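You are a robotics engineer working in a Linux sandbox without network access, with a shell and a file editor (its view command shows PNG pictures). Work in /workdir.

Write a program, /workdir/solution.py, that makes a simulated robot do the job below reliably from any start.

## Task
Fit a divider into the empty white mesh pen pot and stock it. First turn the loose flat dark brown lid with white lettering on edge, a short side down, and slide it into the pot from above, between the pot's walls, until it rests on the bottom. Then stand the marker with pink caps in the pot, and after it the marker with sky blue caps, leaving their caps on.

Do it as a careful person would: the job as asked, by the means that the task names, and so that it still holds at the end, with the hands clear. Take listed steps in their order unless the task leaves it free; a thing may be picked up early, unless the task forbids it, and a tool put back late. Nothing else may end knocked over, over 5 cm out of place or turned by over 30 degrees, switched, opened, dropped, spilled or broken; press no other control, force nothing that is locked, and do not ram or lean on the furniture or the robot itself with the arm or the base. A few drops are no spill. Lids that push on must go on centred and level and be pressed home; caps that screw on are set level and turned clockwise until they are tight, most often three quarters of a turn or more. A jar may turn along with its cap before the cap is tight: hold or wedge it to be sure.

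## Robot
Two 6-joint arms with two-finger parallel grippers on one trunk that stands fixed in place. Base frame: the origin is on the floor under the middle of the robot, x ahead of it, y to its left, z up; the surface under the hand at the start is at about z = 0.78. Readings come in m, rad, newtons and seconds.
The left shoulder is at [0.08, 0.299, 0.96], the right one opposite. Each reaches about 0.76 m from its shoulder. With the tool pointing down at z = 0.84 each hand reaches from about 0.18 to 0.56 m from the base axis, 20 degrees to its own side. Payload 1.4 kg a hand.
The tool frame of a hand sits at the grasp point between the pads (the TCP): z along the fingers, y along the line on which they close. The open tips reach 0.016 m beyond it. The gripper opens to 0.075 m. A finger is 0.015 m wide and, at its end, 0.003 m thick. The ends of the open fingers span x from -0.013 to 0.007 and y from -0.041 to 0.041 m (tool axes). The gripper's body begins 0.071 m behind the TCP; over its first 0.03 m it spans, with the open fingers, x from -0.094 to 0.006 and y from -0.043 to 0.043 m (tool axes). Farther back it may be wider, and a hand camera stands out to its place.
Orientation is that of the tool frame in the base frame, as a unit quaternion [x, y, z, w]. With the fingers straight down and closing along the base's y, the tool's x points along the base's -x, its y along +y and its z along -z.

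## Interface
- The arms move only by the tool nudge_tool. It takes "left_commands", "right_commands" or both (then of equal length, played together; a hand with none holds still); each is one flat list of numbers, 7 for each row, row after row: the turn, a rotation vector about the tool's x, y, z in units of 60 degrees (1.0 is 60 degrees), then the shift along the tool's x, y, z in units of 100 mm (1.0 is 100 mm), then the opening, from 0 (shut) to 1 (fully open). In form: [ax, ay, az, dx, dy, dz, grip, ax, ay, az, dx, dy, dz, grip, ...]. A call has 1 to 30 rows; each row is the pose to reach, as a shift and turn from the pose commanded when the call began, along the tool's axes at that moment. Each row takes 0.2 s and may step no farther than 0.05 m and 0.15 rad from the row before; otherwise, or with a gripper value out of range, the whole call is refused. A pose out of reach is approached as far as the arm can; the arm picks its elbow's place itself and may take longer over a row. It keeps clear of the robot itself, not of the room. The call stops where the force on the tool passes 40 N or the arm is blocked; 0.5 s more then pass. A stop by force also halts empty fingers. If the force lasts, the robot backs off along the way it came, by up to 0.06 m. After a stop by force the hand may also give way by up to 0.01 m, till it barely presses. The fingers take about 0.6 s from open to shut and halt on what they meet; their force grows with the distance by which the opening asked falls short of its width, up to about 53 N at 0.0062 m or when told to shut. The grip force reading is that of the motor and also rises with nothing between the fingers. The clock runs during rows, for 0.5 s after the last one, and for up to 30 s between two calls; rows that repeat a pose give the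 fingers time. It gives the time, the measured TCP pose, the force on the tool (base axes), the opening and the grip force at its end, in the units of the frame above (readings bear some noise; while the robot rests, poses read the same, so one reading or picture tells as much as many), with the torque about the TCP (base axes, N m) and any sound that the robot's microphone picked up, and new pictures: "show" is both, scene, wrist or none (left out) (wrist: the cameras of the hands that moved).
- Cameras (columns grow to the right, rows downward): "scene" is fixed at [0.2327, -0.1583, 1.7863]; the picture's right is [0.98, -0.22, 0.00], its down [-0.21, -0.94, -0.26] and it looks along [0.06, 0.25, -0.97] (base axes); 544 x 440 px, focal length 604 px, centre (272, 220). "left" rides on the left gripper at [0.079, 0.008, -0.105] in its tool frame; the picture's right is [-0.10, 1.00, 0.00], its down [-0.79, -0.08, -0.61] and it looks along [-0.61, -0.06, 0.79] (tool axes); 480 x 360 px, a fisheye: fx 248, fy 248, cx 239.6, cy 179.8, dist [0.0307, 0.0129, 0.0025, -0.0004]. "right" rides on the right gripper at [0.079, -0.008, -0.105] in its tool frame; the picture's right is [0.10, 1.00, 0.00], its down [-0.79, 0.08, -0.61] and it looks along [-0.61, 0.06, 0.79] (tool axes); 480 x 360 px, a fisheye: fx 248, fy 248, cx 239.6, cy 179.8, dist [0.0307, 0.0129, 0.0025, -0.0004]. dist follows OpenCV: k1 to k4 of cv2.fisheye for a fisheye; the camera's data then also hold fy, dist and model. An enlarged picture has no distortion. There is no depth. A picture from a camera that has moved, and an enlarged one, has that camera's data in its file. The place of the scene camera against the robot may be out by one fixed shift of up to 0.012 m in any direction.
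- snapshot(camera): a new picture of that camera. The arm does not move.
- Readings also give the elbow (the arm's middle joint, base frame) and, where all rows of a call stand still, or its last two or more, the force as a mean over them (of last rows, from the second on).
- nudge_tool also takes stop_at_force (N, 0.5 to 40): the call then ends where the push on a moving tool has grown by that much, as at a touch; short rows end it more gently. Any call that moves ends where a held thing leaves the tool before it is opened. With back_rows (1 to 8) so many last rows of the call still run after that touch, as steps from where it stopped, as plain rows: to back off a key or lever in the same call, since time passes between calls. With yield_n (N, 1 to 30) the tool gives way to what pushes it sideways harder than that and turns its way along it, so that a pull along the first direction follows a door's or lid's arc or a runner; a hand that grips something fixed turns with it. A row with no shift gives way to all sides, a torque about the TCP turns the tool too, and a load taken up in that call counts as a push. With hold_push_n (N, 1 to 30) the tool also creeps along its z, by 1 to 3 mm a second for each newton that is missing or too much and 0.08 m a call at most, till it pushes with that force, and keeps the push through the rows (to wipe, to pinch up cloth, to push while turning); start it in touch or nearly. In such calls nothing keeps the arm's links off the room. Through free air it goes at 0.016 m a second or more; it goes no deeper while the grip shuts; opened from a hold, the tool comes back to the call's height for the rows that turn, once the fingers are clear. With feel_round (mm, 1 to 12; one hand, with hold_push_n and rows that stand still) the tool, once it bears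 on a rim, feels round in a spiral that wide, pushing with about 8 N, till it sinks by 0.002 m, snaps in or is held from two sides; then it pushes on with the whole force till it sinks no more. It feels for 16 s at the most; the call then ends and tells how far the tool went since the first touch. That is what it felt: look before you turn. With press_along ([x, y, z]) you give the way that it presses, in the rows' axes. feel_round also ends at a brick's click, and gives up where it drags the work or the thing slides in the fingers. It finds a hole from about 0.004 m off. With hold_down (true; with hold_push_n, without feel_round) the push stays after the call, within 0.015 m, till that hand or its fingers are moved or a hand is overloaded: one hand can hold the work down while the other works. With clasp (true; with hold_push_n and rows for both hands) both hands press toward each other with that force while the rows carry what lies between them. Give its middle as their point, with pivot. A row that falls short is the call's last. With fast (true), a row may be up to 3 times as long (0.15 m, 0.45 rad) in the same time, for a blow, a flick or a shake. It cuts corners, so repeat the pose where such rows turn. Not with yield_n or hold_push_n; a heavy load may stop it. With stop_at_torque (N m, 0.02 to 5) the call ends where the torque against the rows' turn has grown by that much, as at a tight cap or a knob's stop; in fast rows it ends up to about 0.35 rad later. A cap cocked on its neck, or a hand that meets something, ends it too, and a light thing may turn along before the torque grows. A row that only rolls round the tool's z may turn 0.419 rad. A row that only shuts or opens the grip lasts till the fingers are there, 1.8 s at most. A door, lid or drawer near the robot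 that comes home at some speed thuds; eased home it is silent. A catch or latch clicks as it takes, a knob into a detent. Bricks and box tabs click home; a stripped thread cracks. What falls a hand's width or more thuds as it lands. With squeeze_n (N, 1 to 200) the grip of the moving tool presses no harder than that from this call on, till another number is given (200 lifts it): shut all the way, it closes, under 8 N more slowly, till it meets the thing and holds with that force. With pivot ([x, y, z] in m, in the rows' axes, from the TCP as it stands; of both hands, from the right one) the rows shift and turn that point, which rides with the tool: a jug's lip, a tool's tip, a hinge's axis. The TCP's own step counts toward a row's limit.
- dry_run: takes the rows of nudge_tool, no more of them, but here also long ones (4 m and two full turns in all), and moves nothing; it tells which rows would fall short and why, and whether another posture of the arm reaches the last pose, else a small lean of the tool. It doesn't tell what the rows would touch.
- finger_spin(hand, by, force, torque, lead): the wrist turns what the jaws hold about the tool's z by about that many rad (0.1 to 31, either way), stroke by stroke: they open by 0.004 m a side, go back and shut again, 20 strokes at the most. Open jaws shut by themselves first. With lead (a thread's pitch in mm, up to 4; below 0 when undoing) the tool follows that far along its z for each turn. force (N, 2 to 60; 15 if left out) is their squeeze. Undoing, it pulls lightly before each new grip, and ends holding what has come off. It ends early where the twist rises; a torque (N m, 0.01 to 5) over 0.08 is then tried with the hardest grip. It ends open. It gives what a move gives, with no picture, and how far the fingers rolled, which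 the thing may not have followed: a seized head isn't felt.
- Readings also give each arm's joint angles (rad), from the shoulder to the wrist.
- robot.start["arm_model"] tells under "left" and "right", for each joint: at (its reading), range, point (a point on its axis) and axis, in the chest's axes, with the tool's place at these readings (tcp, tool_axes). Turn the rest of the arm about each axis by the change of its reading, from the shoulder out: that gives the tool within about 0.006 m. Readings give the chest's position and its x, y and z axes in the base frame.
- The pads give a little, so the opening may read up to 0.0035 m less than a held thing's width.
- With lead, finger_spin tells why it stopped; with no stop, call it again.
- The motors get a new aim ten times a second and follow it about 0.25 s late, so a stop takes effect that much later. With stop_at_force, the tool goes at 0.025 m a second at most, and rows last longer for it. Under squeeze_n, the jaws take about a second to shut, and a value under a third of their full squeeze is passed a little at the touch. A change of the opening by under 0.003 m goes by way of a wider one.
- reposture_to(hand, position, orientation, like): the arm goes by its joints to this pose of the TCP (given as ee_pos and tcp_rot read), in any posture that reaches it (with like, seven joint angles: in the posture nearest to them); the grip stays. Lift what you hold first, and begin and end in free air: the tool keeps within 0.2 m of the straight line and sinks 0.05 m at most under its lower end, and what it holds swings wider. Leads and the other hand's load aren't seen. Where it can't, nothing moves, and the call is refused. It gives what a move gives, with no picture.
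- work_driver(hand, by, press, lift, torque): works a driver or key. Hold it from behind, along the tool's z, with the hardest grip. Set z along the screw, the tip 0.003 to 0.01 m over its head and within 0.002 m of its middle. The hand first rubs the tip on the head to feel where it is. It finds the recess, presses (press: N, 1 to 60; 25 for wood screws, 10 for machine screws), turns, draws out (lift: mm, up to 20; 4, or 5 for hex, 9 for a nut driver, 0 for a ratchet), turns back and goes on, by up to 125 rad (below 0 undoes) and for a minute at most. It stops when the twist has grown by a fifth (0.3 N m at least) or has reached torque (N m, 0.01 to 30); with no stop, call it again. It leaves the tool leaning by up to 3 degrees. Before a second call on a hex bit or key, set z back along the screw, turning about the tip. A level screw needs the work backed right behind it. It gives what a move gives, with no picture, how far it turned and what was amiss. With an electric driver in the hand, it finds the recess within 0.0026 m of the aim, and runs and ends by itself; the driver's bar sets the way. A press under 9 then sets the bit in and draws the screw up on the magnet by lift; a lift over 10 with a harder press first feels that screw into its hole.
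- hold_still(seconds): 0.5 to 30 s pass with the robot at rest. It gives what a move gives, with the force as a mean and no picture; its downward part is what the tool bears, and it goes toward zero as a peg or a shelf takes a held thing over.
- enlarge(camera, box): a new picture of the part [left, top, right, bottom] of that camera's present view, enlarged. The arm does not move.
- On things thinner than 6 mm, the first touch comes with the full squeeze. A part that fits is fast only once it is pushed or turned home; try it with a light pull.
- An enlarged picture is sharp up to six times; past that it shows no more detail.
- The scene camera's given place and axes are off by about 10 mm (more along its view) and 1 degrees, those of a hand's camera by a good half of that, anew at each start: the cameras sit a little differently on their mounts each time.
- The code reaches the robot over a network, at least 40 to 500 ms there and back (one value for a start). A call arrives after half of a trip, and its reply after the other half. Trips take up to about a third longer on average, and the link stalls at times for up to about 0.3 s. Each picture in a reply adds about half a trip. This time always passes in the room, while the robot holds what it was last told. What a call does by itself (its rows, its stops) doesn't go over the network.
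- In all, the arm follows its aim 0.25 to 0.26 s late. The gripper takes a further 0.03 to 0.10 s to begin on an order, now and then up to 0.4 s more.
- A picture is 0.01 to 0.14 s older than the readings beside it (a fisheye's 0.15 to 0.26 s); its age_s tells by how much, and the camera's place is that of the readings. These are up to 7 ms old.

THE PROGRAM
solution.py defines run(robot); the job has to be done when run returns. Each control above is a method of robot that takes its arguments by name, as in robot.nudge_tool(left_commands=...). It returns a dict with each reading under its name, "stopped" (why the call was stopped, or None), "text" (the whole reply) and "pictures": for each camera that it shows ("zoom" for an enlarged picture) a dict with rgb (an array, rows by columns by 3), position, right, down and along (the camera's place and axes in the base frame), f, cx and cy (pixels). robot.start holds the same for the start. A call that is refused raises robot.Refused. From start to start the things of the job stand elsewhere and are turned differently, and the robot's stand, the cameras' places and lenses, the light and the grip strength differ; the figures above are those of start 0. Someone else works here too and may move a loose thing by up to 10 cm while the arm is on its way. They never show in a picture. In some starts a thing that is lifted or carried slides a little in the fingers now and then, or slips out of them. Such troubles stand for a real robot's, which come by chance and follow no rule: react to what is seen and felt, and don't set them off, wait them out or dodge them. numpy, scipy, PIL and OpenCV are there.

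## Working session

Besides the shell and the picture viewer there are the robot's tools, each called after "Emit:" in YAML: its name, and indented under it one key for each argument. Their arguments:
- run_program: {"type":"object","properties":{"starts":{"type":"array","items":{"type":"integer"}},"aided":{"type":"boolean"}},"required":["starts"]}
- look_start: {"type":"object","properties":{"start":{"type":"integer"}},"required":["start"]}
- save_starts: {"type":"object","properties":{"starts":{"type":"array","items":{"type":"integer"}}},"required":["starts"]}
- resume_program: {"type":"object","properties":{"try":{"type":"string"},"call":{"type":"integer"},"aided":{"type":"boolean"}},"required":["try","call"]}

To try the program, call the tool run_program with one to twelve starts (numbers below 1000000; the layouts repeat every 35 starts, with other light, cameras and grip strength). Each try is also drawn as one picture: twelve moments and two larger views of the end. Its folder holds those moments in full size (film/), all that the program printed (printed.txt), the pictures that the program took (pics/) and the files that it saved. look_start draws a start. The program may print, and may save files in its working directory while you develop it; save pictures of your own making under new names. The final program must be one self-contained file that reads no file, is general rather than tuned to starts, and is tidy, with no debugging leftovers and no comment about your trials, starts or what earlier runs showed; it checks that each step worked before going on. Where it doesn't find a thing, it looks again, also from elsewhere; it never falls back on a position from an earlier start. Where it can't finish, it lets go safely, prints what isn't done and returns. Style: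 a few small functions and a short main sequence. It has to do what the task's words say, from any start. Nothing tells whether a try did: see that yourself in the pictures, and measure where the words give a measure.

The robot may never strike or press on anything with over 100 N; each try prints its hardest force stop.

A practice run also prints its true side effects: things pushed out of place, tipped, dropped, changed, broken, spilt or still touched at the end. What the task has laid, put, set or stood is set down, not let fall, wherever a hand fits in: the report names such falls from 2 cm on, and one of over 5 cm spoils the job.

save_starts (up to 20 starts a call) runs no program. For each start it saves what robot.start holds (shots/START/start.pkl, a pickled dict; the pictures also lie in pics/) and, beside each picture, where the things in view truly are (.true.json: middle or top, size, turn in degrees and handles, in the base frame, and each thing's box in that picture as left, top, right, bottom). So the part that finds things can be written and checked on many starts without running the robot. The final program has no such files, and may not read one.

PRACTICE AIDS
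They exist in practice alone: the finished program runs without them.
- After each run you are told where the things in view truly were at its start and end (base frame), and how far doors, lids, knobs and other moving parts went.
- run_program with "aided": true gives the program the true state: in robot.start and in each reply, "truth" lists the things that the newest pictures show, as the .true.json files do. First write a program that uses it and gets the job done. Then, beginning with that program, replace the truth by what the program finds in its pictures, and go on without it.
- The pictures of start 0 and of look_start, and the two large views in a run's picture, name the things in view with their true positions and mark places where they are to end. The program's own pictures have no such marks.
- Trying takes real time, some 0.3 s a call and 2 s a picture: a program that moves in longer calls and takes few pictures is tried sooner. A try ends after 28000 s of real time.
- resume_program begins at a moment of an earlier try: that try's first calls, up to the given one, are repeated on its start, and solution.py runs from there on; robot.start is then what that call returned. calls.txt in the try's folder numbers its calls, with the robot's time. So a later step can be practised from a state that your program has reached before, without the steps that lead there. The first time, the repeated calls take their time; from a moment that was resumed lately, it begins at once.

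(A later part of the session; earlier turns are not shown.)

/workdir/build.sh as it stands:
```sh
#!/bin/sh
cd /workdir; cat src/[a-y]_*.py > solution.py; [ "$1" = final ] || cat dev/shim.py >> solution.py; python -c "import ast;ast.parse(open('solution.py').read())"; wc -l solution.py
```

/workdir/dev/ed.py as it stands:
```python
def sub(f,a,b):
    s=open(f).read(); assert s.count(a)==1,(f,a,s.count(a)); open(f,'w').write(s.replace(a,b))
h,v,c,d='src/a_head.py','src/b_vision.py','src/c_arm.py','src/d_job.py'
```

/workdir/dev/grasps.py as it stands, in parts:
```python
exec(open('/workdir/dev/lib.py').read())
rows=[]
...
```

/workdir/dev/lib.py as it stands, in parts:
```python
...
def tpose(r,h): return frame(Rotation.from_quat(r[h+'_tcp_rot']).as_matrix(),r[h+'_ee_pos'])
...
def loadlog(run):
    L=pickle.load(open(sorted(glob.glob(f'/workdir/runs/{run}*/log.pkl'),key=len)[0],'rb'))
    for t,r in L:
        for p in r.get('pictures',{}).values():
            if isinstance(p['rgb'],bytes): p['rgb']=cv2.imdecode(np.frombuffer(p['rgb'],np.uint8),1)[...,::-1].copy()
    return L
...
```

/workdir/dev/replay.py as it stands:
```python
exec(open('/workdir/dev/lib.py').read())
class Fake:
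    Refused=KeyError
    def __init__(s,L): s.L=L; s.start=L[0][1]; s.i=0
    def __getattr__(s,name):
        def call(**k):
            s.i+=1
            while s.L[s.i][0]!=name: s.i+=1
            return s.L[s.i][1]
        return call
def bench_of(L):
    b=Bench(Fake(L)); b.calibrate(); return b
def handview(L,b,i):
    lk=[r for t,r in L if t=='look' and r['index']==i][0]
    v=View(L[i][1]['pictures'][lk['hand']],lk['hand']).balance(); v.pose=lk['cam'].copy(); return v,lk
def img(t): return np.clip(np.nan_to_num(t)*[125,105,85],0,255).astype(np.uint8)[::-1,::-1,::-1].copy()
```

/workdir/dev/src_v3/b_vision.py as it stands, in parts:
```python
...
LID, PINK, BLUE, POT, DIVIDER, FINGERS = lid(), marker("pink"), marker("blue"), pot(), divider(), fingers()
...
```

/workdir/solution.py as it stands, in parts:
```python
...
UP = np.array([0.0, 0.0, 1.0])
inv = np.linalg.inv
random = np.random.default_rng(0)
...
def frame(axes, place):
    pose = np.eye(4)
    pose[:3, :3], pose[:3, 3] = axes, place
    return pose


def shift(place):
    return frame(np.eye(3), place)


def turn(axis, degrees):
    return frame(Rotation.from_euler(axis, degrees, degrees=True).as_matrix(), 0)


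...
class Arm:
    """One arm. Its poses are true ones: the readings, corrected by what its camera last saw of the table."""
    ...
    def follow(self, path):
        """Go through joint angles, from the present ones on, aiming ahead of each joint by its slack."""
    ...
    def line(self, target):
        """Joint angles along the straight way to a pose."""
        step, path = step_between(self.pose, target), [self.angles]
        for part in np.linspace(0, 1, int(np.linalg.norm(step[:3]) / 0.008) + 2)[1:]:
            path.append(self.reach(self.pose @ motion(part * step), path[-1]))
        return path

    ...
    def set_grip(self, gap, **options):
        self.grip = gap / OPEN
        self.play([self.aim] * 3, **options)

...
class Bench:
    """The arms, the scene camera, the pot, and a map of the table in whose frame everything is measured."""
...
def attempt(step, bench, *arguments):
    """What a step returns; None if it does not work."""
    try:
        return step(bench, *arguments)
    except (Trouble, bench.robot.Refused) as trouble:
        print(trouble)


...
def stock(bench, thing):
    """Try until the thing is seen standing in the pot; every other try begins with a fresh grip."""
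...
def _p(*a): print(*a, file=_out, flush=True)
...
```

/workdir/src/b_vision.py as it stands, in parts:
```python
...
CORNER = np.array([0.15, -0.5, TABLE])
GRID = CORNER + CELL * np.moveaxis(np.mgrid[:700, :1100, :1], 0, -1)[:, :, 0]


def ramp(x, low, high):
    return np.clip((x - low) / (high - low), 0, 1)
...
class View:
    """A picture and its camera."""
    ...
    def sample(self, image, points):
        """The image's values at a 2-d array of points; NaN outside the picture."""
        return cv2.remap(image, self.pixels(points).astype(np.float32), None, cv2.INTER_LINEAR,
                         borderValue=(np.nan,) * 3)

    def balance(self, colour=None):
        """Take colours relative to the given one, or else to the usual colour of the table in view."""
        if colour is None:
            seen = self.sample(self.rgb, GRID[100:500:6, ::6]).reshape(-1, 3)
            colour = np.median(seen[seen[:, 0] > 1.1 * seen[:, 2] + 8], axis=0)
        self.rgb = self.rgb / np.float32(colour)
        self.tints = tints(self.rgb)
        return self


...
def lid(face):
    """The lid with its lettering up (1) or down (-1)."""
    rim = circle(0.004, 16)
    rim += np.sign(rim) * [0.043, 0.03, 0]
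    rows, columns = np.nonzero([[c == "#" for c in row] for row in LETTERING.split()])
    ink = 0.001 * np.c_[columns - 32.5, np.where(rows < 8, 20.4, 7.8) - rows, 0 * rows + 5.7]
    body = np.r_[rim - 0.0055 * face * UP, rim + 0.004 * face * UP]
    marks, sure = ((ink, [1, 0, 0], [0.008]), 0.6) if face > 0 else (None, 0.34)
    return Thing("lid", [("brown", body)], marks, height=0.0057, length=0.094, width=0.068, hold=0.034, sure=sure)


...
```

View /workdir/runs/026_start30/film.png

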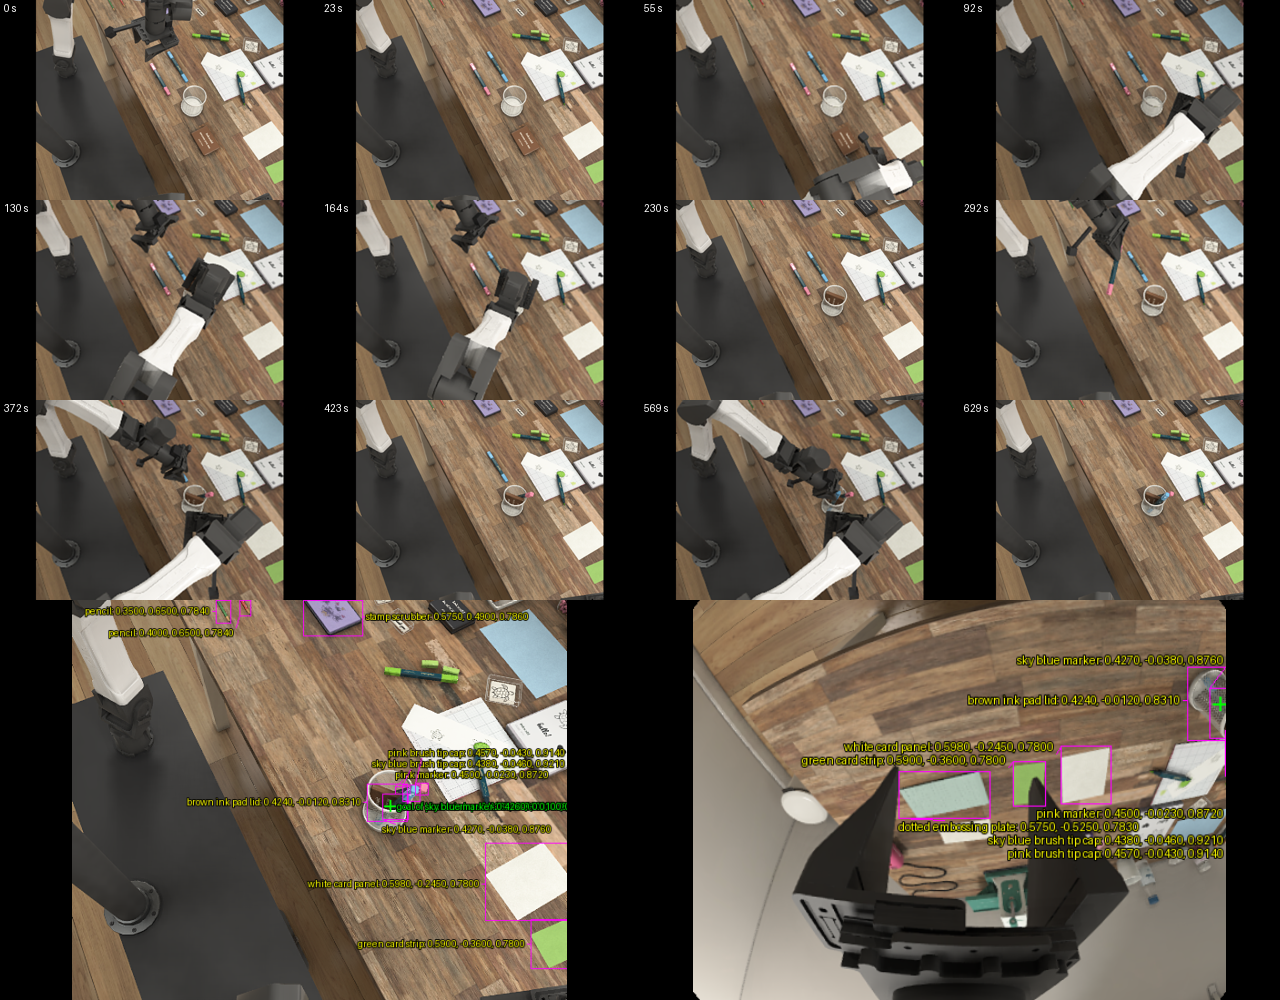

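```bash
cd /workdir; python - <<'E'
exec(open('dev/replay.py').read())
L=loadlog('024_start30'); b=bench_of(L)
lk=[r for t,r in L if t=='look' and r['index']==50][0]; ft=[r for t,r in L if t=='fit' and r['index']==50][0]
close=[r for t,r in L if t=='nudge_tool' and r['args'].get('squeeze_n')][0]
st=dict(offset=(lk['true'][:3,3]-lk['read'][:3,3]).tolist(),twist=frame(lk['read'][:3,:3].T@lk['true'][:3,:3],0).tolist(),source=ft['pose'].tolist())
pose=shift(st['offset'])@tpose(close,'right')@np.array(st['twist']); st['held']=(inv(pose)@ft['pose']).tolist()
st['cams']=[a.camera.tolist() for a in b.arms]; st['err']=b.scene_error.tolist()
import base64
tab=np.nan_to_num(b.table,nan=0); png=cv2.imencode('.jpg',np.clip(tab*100,0,255).astype(np.uint8),[1,97])[1].tobytes()
open('dev/hook_resume.py','w').write(f'''
import base64
_ST={st!r}
_TAB={base64.b64encode(png)!r}
_START={{k:v for k,v in {dict((k,L[0][1][k]) for k in ('arm_model','chest position'))!r}.items()}}
def _run(robot):
    robot.start={{**robot.start,**_START,'pictures':{{h:robot.snapshot(camera=h)['pictures'][h] for h in ('left','right')}}}}
    b=Bench.__new__(Bench); b.robot=robot; b.arms=[Arm(robot,'right'),Arm(robot,'left')]
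    for a,c in zip(b.arms,_ST['cams']): a.camera=np.array(c)
    b.scene_error=np.array(_ST['err']); t=cv2.imdecode(np.frombuffer(base64.b64decode(_TAB),np.uint8),1).astype(np.float32)/100; t[t.max(2)<0.03]=np.nan
    b.table=t; b.draw_map=lambda *v: None
    a=b.arms[0]; a.offset,a.twist,a.source,a.held=(np.array(_ST[k]) for k in ('offset','twist','source','held')); a.load=LID; a.grip=0; a.aim=a.angles
    print(attempt(check_load,b)); attempt(recover,b,0); print(stock(b,LID))
''')
E
./build.sh; cat dev/hook_resume.py >> solution.py; ls -la solution.py
```

```text
926 solution.py
-rw-r--r-- 1 agent agent 443454 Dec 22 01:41 solution.py
```

Emit:
resume_program:
  try: "024_start30"
  call: 31
  aided: true

```text
start 30: the program ran to its end; ended at 301 s after 75 calls; force stops 0; side effects: none; picture: runs/027_start30/film.png
truly, at the start (base frame, m): brown ink pad lid middle [0.4, -0.15, 0.786], turned -90.0 degrees; pen pot top [0.424, -0.011, 0.784], turned 38.0 degrees; pink marker middle [0.37, 0.165, 0.787], turned 0.0 degrees; sky blue marker middle [0.46, 0.185, 0.787], turned 0.0 degrees; pink brush tip cap middle [0.37, 0.212, 0.787], turned 0.0 degrees; pink fine tip cap middle [0.37, 0.088, 0.787], turned 180.0 degrees; pen pot middle [0.424, -0.011, 0.829], turned 38.0 degrees; sky blue fine tip cap middle [0.46, 0.108, 0.787], turned 180.0 degrees; sky blue brush tip cap middle [0.46, 0.232, 0.787], turned 0.0 degrees; dotted embossing plate middle [0.575, -0.525, 0.783], turned -88.0 degrees; green card strip middle [0.59, -0.36, 0.78]; dark green fine tip cap middle [0.609, 0.272, 0.787], turned 54.0 degrees; turtle card strip middle [0.642, 0.075, 0.784]; white card panel middle [0.598, -0.245, 0.78]; grid paper pad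 middle [0.646, 0.042, 0.782], turned -92.0 degrees; dark green marker middle [0.671, 0.228, 0.787], turned -126.0 degrees
truly, at the end (base frame, m): brown ink pad lid middle [0.427, -0.009, 0.831], turned -143.0 degrees; pen pot top [0.427, -0.01, 0.784], turned 38.0 degrees; pink marker middle [0.37, 0.165, 0.787], turned 0.0 degrees; sky blue marker middle [0.46, 0.185, 0.787], turned 0.0 degrees; pen pot middle [0.427, -0.01, 0.829], turned 38.0 degrees; pink fine tip cap middle [0.37, 0.088, 0.787], turned 180.0 degrees; sky blue fine tip cap middle [0.46, 0.108, 0.787], turned 180.0 degrees; pencil middle [0.35, 0.65, 0.784], turned -90.0 degrees; pencil middle [0.4, 0.65, 0.784], turned -90.0 degrees; pink brush tip cap middle [0.37, 0.212, 0.787], turned 0.0 degrees; light green marker middle [0.626, -0.046, 0.79], turned 157.0 degrees; sky blue brush tip cap middle [0.46, 0.232, 0.787], turned 0.0 degrees; white card panel middle [0.598, -0.245, 0.78]; stamp scrubber middle [0.575, 0.49, 0.786], turned -88.0 degrees; stamp cleaner spray middle [0.58, 0.625, 0.83], turned -90.0 degrees; grid paper pad middle [0.646, 0.042, 0.782], turned -92.0 degrees
truly, parts that move: spray button slides from 0 (shut) to 6 (open) mm: -0 at the start, -0 to -0 on the way, -0 at the end; square punch ram slides from 0 (shut) to 8 (open) mm: -0 at the start, -0 to -0 on the way, -0 at the end
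the lid is not where it was
None
the lid is not where it was
the lid slipped out of the fingers
True
```

```bash
cd /workdir; ./build.sh; sed 's/ \+/ /g; s/\[ /[/g' runs/027_start30/dbg.txt | sed -n '3,30p' | cut -c1-140
```

```text
926 solution.py
 look #5 call 3 right True [191] corr [0.4 0.8 -1. ] [0.2 -0. 0. ] tcp [376.8 -201.6 889.5] gap 0.0271
 TRUE brown ink pad lid [0.401, -0.174, 0.786] yaw -89.0 tilt 0 [0.78, 0.791]
 TRUE pink marker [0.37, 0.165, 0.787] yaw 0.0 tilt 90 [0.78, 0.793]
 TRUE sky blue marker [0.46, 0.185, 0.787] yaw 0.0 tilt 90 [0.78, 0.793]
 TRUE pen pot [0.424, -0.011, 0.829] yaw 38.0 tilt 0 [0.78, 0.878]
 fit lid #5 0.31/0.31 moved [17.9 -3.1 -24.5 -0.5 3.6 -0.7] at [374.2 -175.9 850.9]
== recover call 3
 look #8 call 4 right True [202] corr [-0. 0. -0.] [0. -0. 0.] tcp [376.7 -201.6 889.5] gap 0.0271
 fit lid #8 0.31/0.31 moved [18. -3.1 -24.8 -0.6 1.9 -0.5] at [374.2 -176. 850.5]
== put_down call 4
 move right t=80.3 calls 1 left [0.3 -0.3 0.1] [-0.3 -0. 0.2] F [-0.7, -0.3, 2.5]
== TROUBLE in put_down the lid slipped out of the fingers
== TROUBLE in recover the lid slipped out of the fingers
 fit pot #20 0.51/0.51 moved [-0.8 -0.1 0. 0. 0. 0. ] at [403.2 -20.1 878. ]
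 fit lid #23 0.93/0.93 moved [2.2 -2.3 0. 0. 0. 0.3] at [377.7 -182.2 785.7]
== fetch lid call 14
 fit lid #26 0.92/0.92 moved [2.2 -2.2 0. 0. 0. 0.3] at [377.8 -182.2 785.7]
== pick_up lid call 16
 look #33 call 20 right True [178] corr [1.1 2.5 2. ] [-0.4 0.6 -0.3] tcp [377.3 -248. 900.6] gap 0.0751
 fit lid #33 0.81/0.81 moved [-0.1 -0.1 0. 0. 0. -0.2] at [377.7 -182.1 785.7]
 move right t=131.7 calls 1 left [-0.6 0.4 -0.4] [0.2 0.1 0.2] F [0.1, -0.1, 3.0]
 look #38 call 22 right True [116] corr [-0.8 0.3 0.2] [0. 0.2 -0.1] tcp [376.4 -249.4 843.2] gap 0.0751
 fit lid #38 0.84/0.84 moved [0. -0. 0. 0. 0. -0.] at [377.7 -182.1 785.7]
 move right t=136.1 calls 1 left [-1. 0.3 -0.3] [0.2 0.3 0.1] F [-0.1, 0.2, 1.7]
 look #43 call 24 right True [87, 87, 87, 87, 87] corr [-0.2 0.4 0.2] [-0.1 -0. 0. ] tcp [376.7 -249.4 806.3] gap 0.0751
 fit lid #43 0.86/0.86 moved [0. -0.1 0. 0. 0. -0. ] at [377.6 -182.1 785.7]
 move right t=143.9 calls 1 left [-0.2 -0.9 -1.2] [0.2 0.2 0.1] F [3.0, -0.3, -1.6]
 LAG right [3. 1.7 1.4 -3.4 2.6 1.5]
```

```bash
cd /workdir; cat > dev/hook_swing.py <<'E'

# ---- practice only: before the first lift the hand rolls back about the closing axis, so that the lid sits swung in the fingers
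_rise = Arm.rise; _once = [True]
def _srise(s):
    if s.load is LID and _once:
        _once.pop(); start = s.pose; a = np.random.default_rng().uniform(25, 45); _p('HOOK swing', a)
        try:
            s.set_grip(0, squeeze_n=8)
            tip = shift(0.012 * UP)
            s.follow(s.line(shift(0.002 * UP) @ start @ tip @ turn('y', -a) @ inv(tip)))
            s.set_grip(0, squeeze_n=30)
            s.follow(s.line(shift(0.09 * UP) @ s.pose))
            s.follow(s.line(shift(0.09 * UP) @ start))
        except Trouble as e: _p('HOOK', e); raise
    _rise(s)
Arm.rise = _srise
_stock = stock
def stock(bench, thing): return thing is LID and _stock(bench, thing)
E
./build.sh; cat dev/hook_swing.py >> solution.py
```

```text
926 solution.py
```

Emit:
run_program:
  starts: [31,34]
  aided: true

```text
start 31: the program ran to its end; ended at 413 s after 128 calls; force stops 0; side effects: none; picture: runs/028_start31/film.png
truly, at the start (base frame, m): brown ink pad lid middle [0.4, -0.15, 0.786], turned -90.0 degrees; pen pot top [0.416, -0.019, 0.784], turned 106.0 degrees; pink marker middle [0.37, 0.165, 0.787], turned 0.0 degrees; sky blue marker middle [0.46, 0.185, 0.787], turned 0.0 degrees; pen pot middle [0.416, -0.019, 0.829], turned 106.0 degrees; pink brush tip cap middle [0.37, 0.212, 0.787], turned 0.0 degrees; pink fine tip cap middle [0.37, 0.088, 0.787], turned 180.0 degrees; sky blue fine tip cap middle [0.46, 0.108, 0.787], turned 180.0 degrees; sky blue brush tip cap middle [0.46, 0.232, 0.787], turned 0.0 degrees; white card panel middle [0.598, -0.245, 0.78]; light green marker middle [0.626, -0.046, 0.79], turned 157.0 degrees; dark green fine tip cap middle [0.609, 0.272, 0.787], turned 54.0 degrees; grid paper pad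 middle [0.646, 0.042, 0.782], turned -92.0 degrees; green card strip middle [0.59, -0.36, 0.78]; turtle card strip middle [0.642, 0.075, 0.784]; dark green marker middle [0.671, 0.228, 0.787], turned -126.0 degrees
truly, at the end (base frame, m): brown ink pad lid middle [0.415, -0.021, 0.831], turned -142.0 degrees; pen pot top [0.417, -0.019, 0.784], turned 107.0 degrees; pink marker middle [0.37, 0.165, 0.787], turned 0.0 degrees; sky blue marker middle [0.46, 0.185, 0.787], turned 0.0 degrees; pencil middle [0.35, 0.65, 0.784], turned -90.0 degrees; pink brush tip cap middle [0.37, 0.212, 0.787], turned 0.0 degrees; pencil middle [0.4, 0.65, 0.784], turned -90.0 degrees; sky blue brush tip cap middle [0.46, 0.232, 0.787], turned 0.0 degrees; stamp scrubber middle [0.575, 0.49, 0.786], turned -88.0 degrees; dotted embossing plate middle [0.575, -0.525, 0.783], turned -88.0 degrees; green card strip middle [0.59, -0.36, 0.78]; pink fine tip cap middle [0.37, 0.088, 0.787], turned 180.0 degrees
truly, parts that move: spray button slides from 0 (shut) to 6 (open) mm: -0 at the start, -0 to -0 on the way, -0 at the end; square punch ram slides from 0 (shut) to 8 (open) mm: -0 at the start, -0 to -0 on the way, -0 at the end
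  return _methods._mean(a, axis=axis, dtype=dtype,
  ret = um.true_divide(
the lid is not where it was
the lid is not where it was
not in the pot: pink marker, blue marker

start 34: the program ran to its end; ended at 391 s after 133 calls; force stops 0; side effects: none; picture: runs/028_start34/film.png
truly, at the start (base frame, m): brown ink pad lid middle [0.4, -0.1, 0.786], turned -90.0 degrees; pen pot top [0.438, 0.04, 0.784], turned -110.0 degrees; pink marker middle [0.37, 0.215, 0.787], turned 0.0 degrees; sky blue marker middle [0.46, 0.235, 0.787], turned 0.0 degrees; pink brush tip cap middle [0.37, 0.262, 0.787], turned 0.0 degrees; pink fine tip cap middle [0.37, 0.138, 0.787], turned 180.0 degrees; sky blue brush tip cap middle [0.46, 0.282, 0.787], turned 0.0 degrees; sky blue fine tip cap middle [0.46, 0.158, 0.787], turned 180.0 degrees; pen pot middle [0.438, 0.04, 0.829], turned -110.0 degrees; dotted embossing plate middle [0.575, -0.475, 0.783], turned -88.0 degrees; dark green fine tip cap middle [0.609, 0.322, 0.787], turned 54.0 degrees; green card strip middle [0.59, -0.31, 0.78]; dark green marker middle [0.672, 0.278, 0.787], turned -126.0 degrees; turtle card strip middle [0.642, 0.125, 0.784]; grid paper pad middle [0.646, 0.092, 0.782], turned -92.0 degrees; white card panel middle [0.598, -0.195, 0.78]
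truly, at the end (base frame, m): brown ink pad lid middle [0.438, 0.041, 0.831], turned -132.0 degrees; pen pot top [0.438, 0.04, 0.784], turned -110.0 degrees; pink marker middle [0.37, 0.215, 0.787], turned 0.0 degrees; sky blue marker middle [0.46, 0.235, 0.787], turned 0.0 degrees; pink brush tip cap middle [0.37, 0.262, 0.787], turned 0.0 degrees; sky blue brush tip cap middle [0.46, 0.282, 0.787], turned 0.0 degrees; dotted embossing plate middle [0.575, -0.475, 0.783], turned -88.0 degrees; stamp scrubber middle [0.575, 0.54, 0.786], turned -88.0 degrees; pink fine tip cap middle [0.37, 0.138, 0.787], turned 180.0 degrees; sky blue fine tip cap middle [0.46, 0.158, 0.787], turned 180.0 degrees; dark green fine tip cap middle [0.609, 0.322, 0.787], turned 54.0 degrees; green card strip middle [0.59, -0.31, 0.78]
truly, parts that move: spray button slides from 0 (shut) to 6 (open) mm: -0 at the start, -0 to -0 on the way, -0 at the end; square punch ram slides from 0 (shut) to 8 (open) mm: -0 at the start, -0 to -0 on the way, -0 at the end; square punch lever turns from 0 (shut) to 20 (open) degrees: -0 at the start, -0 to -0 on the way, -0 at the end
  return _methods._mean(a, axis=axis, dtype=dtype,
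  ret = um.true_divide(
the lid is not where it was
the lid is not where it was
not in the pot: pink marker, blue marker
```

```bash
cd /workdir; ./build.sh; for s in 31 34; do echo "--- $s"; sed 's/ \+/ /g; s/\[ /[/g' runs/028_start$s/dbg.txt | grep -A22 HOOK | grep -v LAG | cut -c1-130; done; grep -n "look" runs/028_start31/dbg.txt | sed -n 5,7p | cut -c1-20
```

```text
926 solution.py
--- 31
HOOK swing 42.87151526250656
 look #66 call 37 right True [88, 88, 88, 88, 88] corr [-0.5 1.3 -1.2] [0.2 -0.3 -0.3] tcp [404.2 -189.7 887.8] gap 0.0676
 TRUE brown ink pad lid [0.4, -0.158, 0.902] yaw -90.0 tilt 41 [0.867, 0.938]
 fit lid #66 0.63/0.63 moved [8.1 1.8 8.7 0.9 -1.3 -1.4] at [405.5 -153.9 881.7]
== put_in call 37
 look #72 call 40 right True [249] corr [-1. -7.7 -7.8] [-7. 1.8 -0.6] tcp [396.7 -199.6 1003.8] gap 0.0676
 TRUE brown ink pad lid [0.371, -0.22, 0.976] yaw 40.0 tilt 26 [0.947, 1.005]
 fit pot #74 0.32/0.32 moved [-0.2 3. 0. 0. 0. 0. ] at [418.9 -12.7 878. ]
 look #82 call 46 right True [0, 236] corr [5.5 -5.7 -12. ] [1.8 1.5 -2.2] tcp [419.5 -25.2 995.6] gap 0.0676
 TRUE brown ink pad lid [0.411, -0.038, 0.956] yaw 44.0 tilt 55 [0.912, 1.001]
 fit lid #82 0.86/0.86 moved [-4. -0.9 9.1 0.4 27.2 0.6] at [416.7 -30.7 955.9]
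 look #85 call 47 left True [281] corr [-5.8 10.4 7.1] [-1. -0.1 -3.9] tcp [327.5 165.6 1020.6] gap 0.0749
 TRUE brown ink pad lid [0.411, -0.037, 0.956] yaw 44.0 tilt 55 [0.912, 1.001]
 fit pot #87 0.46/0.46 moved [1.8 -0.8 0. 0. 0. 0. ] at [420.9 -16.6 878. ]
 move right t=164.9 calls 1 left [-0.7 -0.4 -2.1] [-0.3 0.3 -0.3] F [-0.9, 0.5, 2.7]
 look #91 call 50 right False [0, 0, 0, 0, 0] corr [0. -0. 0.] [0. -0. 0.] tcp [415.4 -35.6 976.6] gap 0.0676
 TRUE brown ink pad lid [0.421, -0.021, 0.931] yaw -23.0 tilt 84 [0.878, 0.984]
 fit lid #91 0.00/0.00 moved [0. 0. 0. 0. 0. -0.] at [421.9 -20.8 939.8]
== TROUBLE in put_in the lid is not where it was
== recover call 50
--- 34
HOOK swing 39.98666848661606
 look #65 call 36 right True [117] corr [-1.1 0.5 0.3] [0.1 0. -0.1] tcp [398.1 -136. 889.7] gap 0.0677
 TRUE brown ink pad lid [0.401, -0.105, 0.894] yaw -91.0 tilt 26 [0.868, 0.921]
 fit lid #65 0.84/0.84 moved [3.9 2.3 16.2 0.2 17.4 -1.9] at [399.4 -96.4 891.2]
== put_in call 36
 look #71 call 39 right True [232] corr [3. -5.2 2.6] [0.6 3.2 -0. ] tcp [430.2 -134.7 1014.2] gap 0.0677
 TRUE brown ink pad lid [0.415, -0.159, 0.981] yaw 42.0 tilt 35 [0.95, 1.013]
 fit pot #73 0.47/0.47 moved [0.1 2.6 0. 0. 0. 0. ] at [434.3 50.9 878. ]
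 look #81 call 45 right True [48, 19, 0, 0, 0] corr [1.8 1.8 -3.7] [-0.3 0. -0.2] tcp [427.6 43.8 1010. ] gap 0.0677
 TRUE brown ink pad lid [0.438, 0.04, 0.968] yaw 55.0 tilt 83 [0.92, 1.017]
 fit lid #81 0.88/0.88 moved [-0.8 -0.3 -0.1 0.2 4.4 0.6] at [435. 50.2 970.8]
 look #84 call 46 left True [249] corr [-2.7 4.7 1.4] [-2.4 1.1 0.4] tcp [325.2 211.6 1015.1] gap 0.0747
 TRUE brown ink pad lid [0.437, 0.04, 0.968] yaw 55.0 tilt 83 [0.92, 1.016]
 fit pot #86 0.55/0.55 moved [2.8 -1.2 0. 0. 0. 0. ] at [437.1 47.1 878. ]
 move right t=146.7 calls 2 left [-0.7 0.5 -1.5] [0.3 0.2 0.2] F [1.6, 0.3, -2.4]
 look #92 call 50 right False [0, 0, 0, 0, 0] corr [0. 0. 0.] [0. 0. 0.] tcp [433.6 29.9 977.9] gap 0.0677
 TRUE brown ink pad lid [0.441, 0.036, 0.933] yaw -40.0 tilt 88 [0.88, 0.986]
 fit lid #92 0.00/0.00 moved [0. 0. 0. 0. 0. -0.] at [437.3 44.6 940.4]
== TROUBLE in put_in the lid is not where it was
== recover call 50
33:  look #66 call 3
37:  look #72 call 4
40:  look #82 call 4
```

```bash
cd /workdir; python - <<'E'
exec(open('dev/ed.py').read())
sub(v,"((ink, [1, 0, 0], [0.008]), 0.6)","((ink, [1, 0, 0], [0.008]), 0.68)")
sub(v,'''            seen = self.sample(self.rgb, GRID[100:500:6, ::6]).reshape(-1, 3)
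''','''            seen = np.r_[self.sample(self.rgb, GRID[100:500:6, ::6]).reshape(-1, 3), [WOOD]]
''')
sub(v,'''[:, :, 0]

''','''[:, :, 0]
WOOD = [130, 100, 75]  # the table's colour, for a view that shows none of it

''')
exec(open('dev/lib.py').read())
for run in ('024_start29','024_start33','024_start60','026_start30'):
    L=loadlog(run)
    for t,r in L:
        if t=='look' and r['load'] and r['true'][2,3]>0.98:
            w=View(L[r['index']][1]['pictures'][r['hand']],'x'); w.pose=r['cam']; a=w.rgb[100,100].copy(); w.balance(); print((a/w.rgb[100,100]).round(),end=' ')
    print()
E
./build.sh
```

```text
[125.  98.  80.] [123.  94.  76.] [124.  96.  79.] [138. 114.  93.] [139. 115.  94.] [163. 135. 111.] [128. 106.  86.] [156. 130. 106.] [154. 129. 105.] 
[111.  90.  70.] [131. 106.  83.] [123. 100.  79.] [137. 115.  95.] [143. 120.  98.] [144. 120.  99.] [149. 125. 103.] [138. 116.  95.] [148. 125. 103.] [145. 123. 100.] 
[154. 124.  93.] [147. 116.  88.] [140. 110.  83.] [125.  98.  73.] [133. 113.  89.] [133. 112.  88.] [135. 114.  90.] [131. 112.  88.] [139. 118.  92.] [144. 122.  97.] 
[113.  92.  73.] [149. 124.  99.] [143. 119.  95.] [137. 114.  91.] [150. 120.  97.] [150. 120.  97.] [157. 127. 102.] [140. 112.  90.] [154. 125. 100.] [156. 126. 102.] [155. 125. 101.] 
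927 solution.py
```

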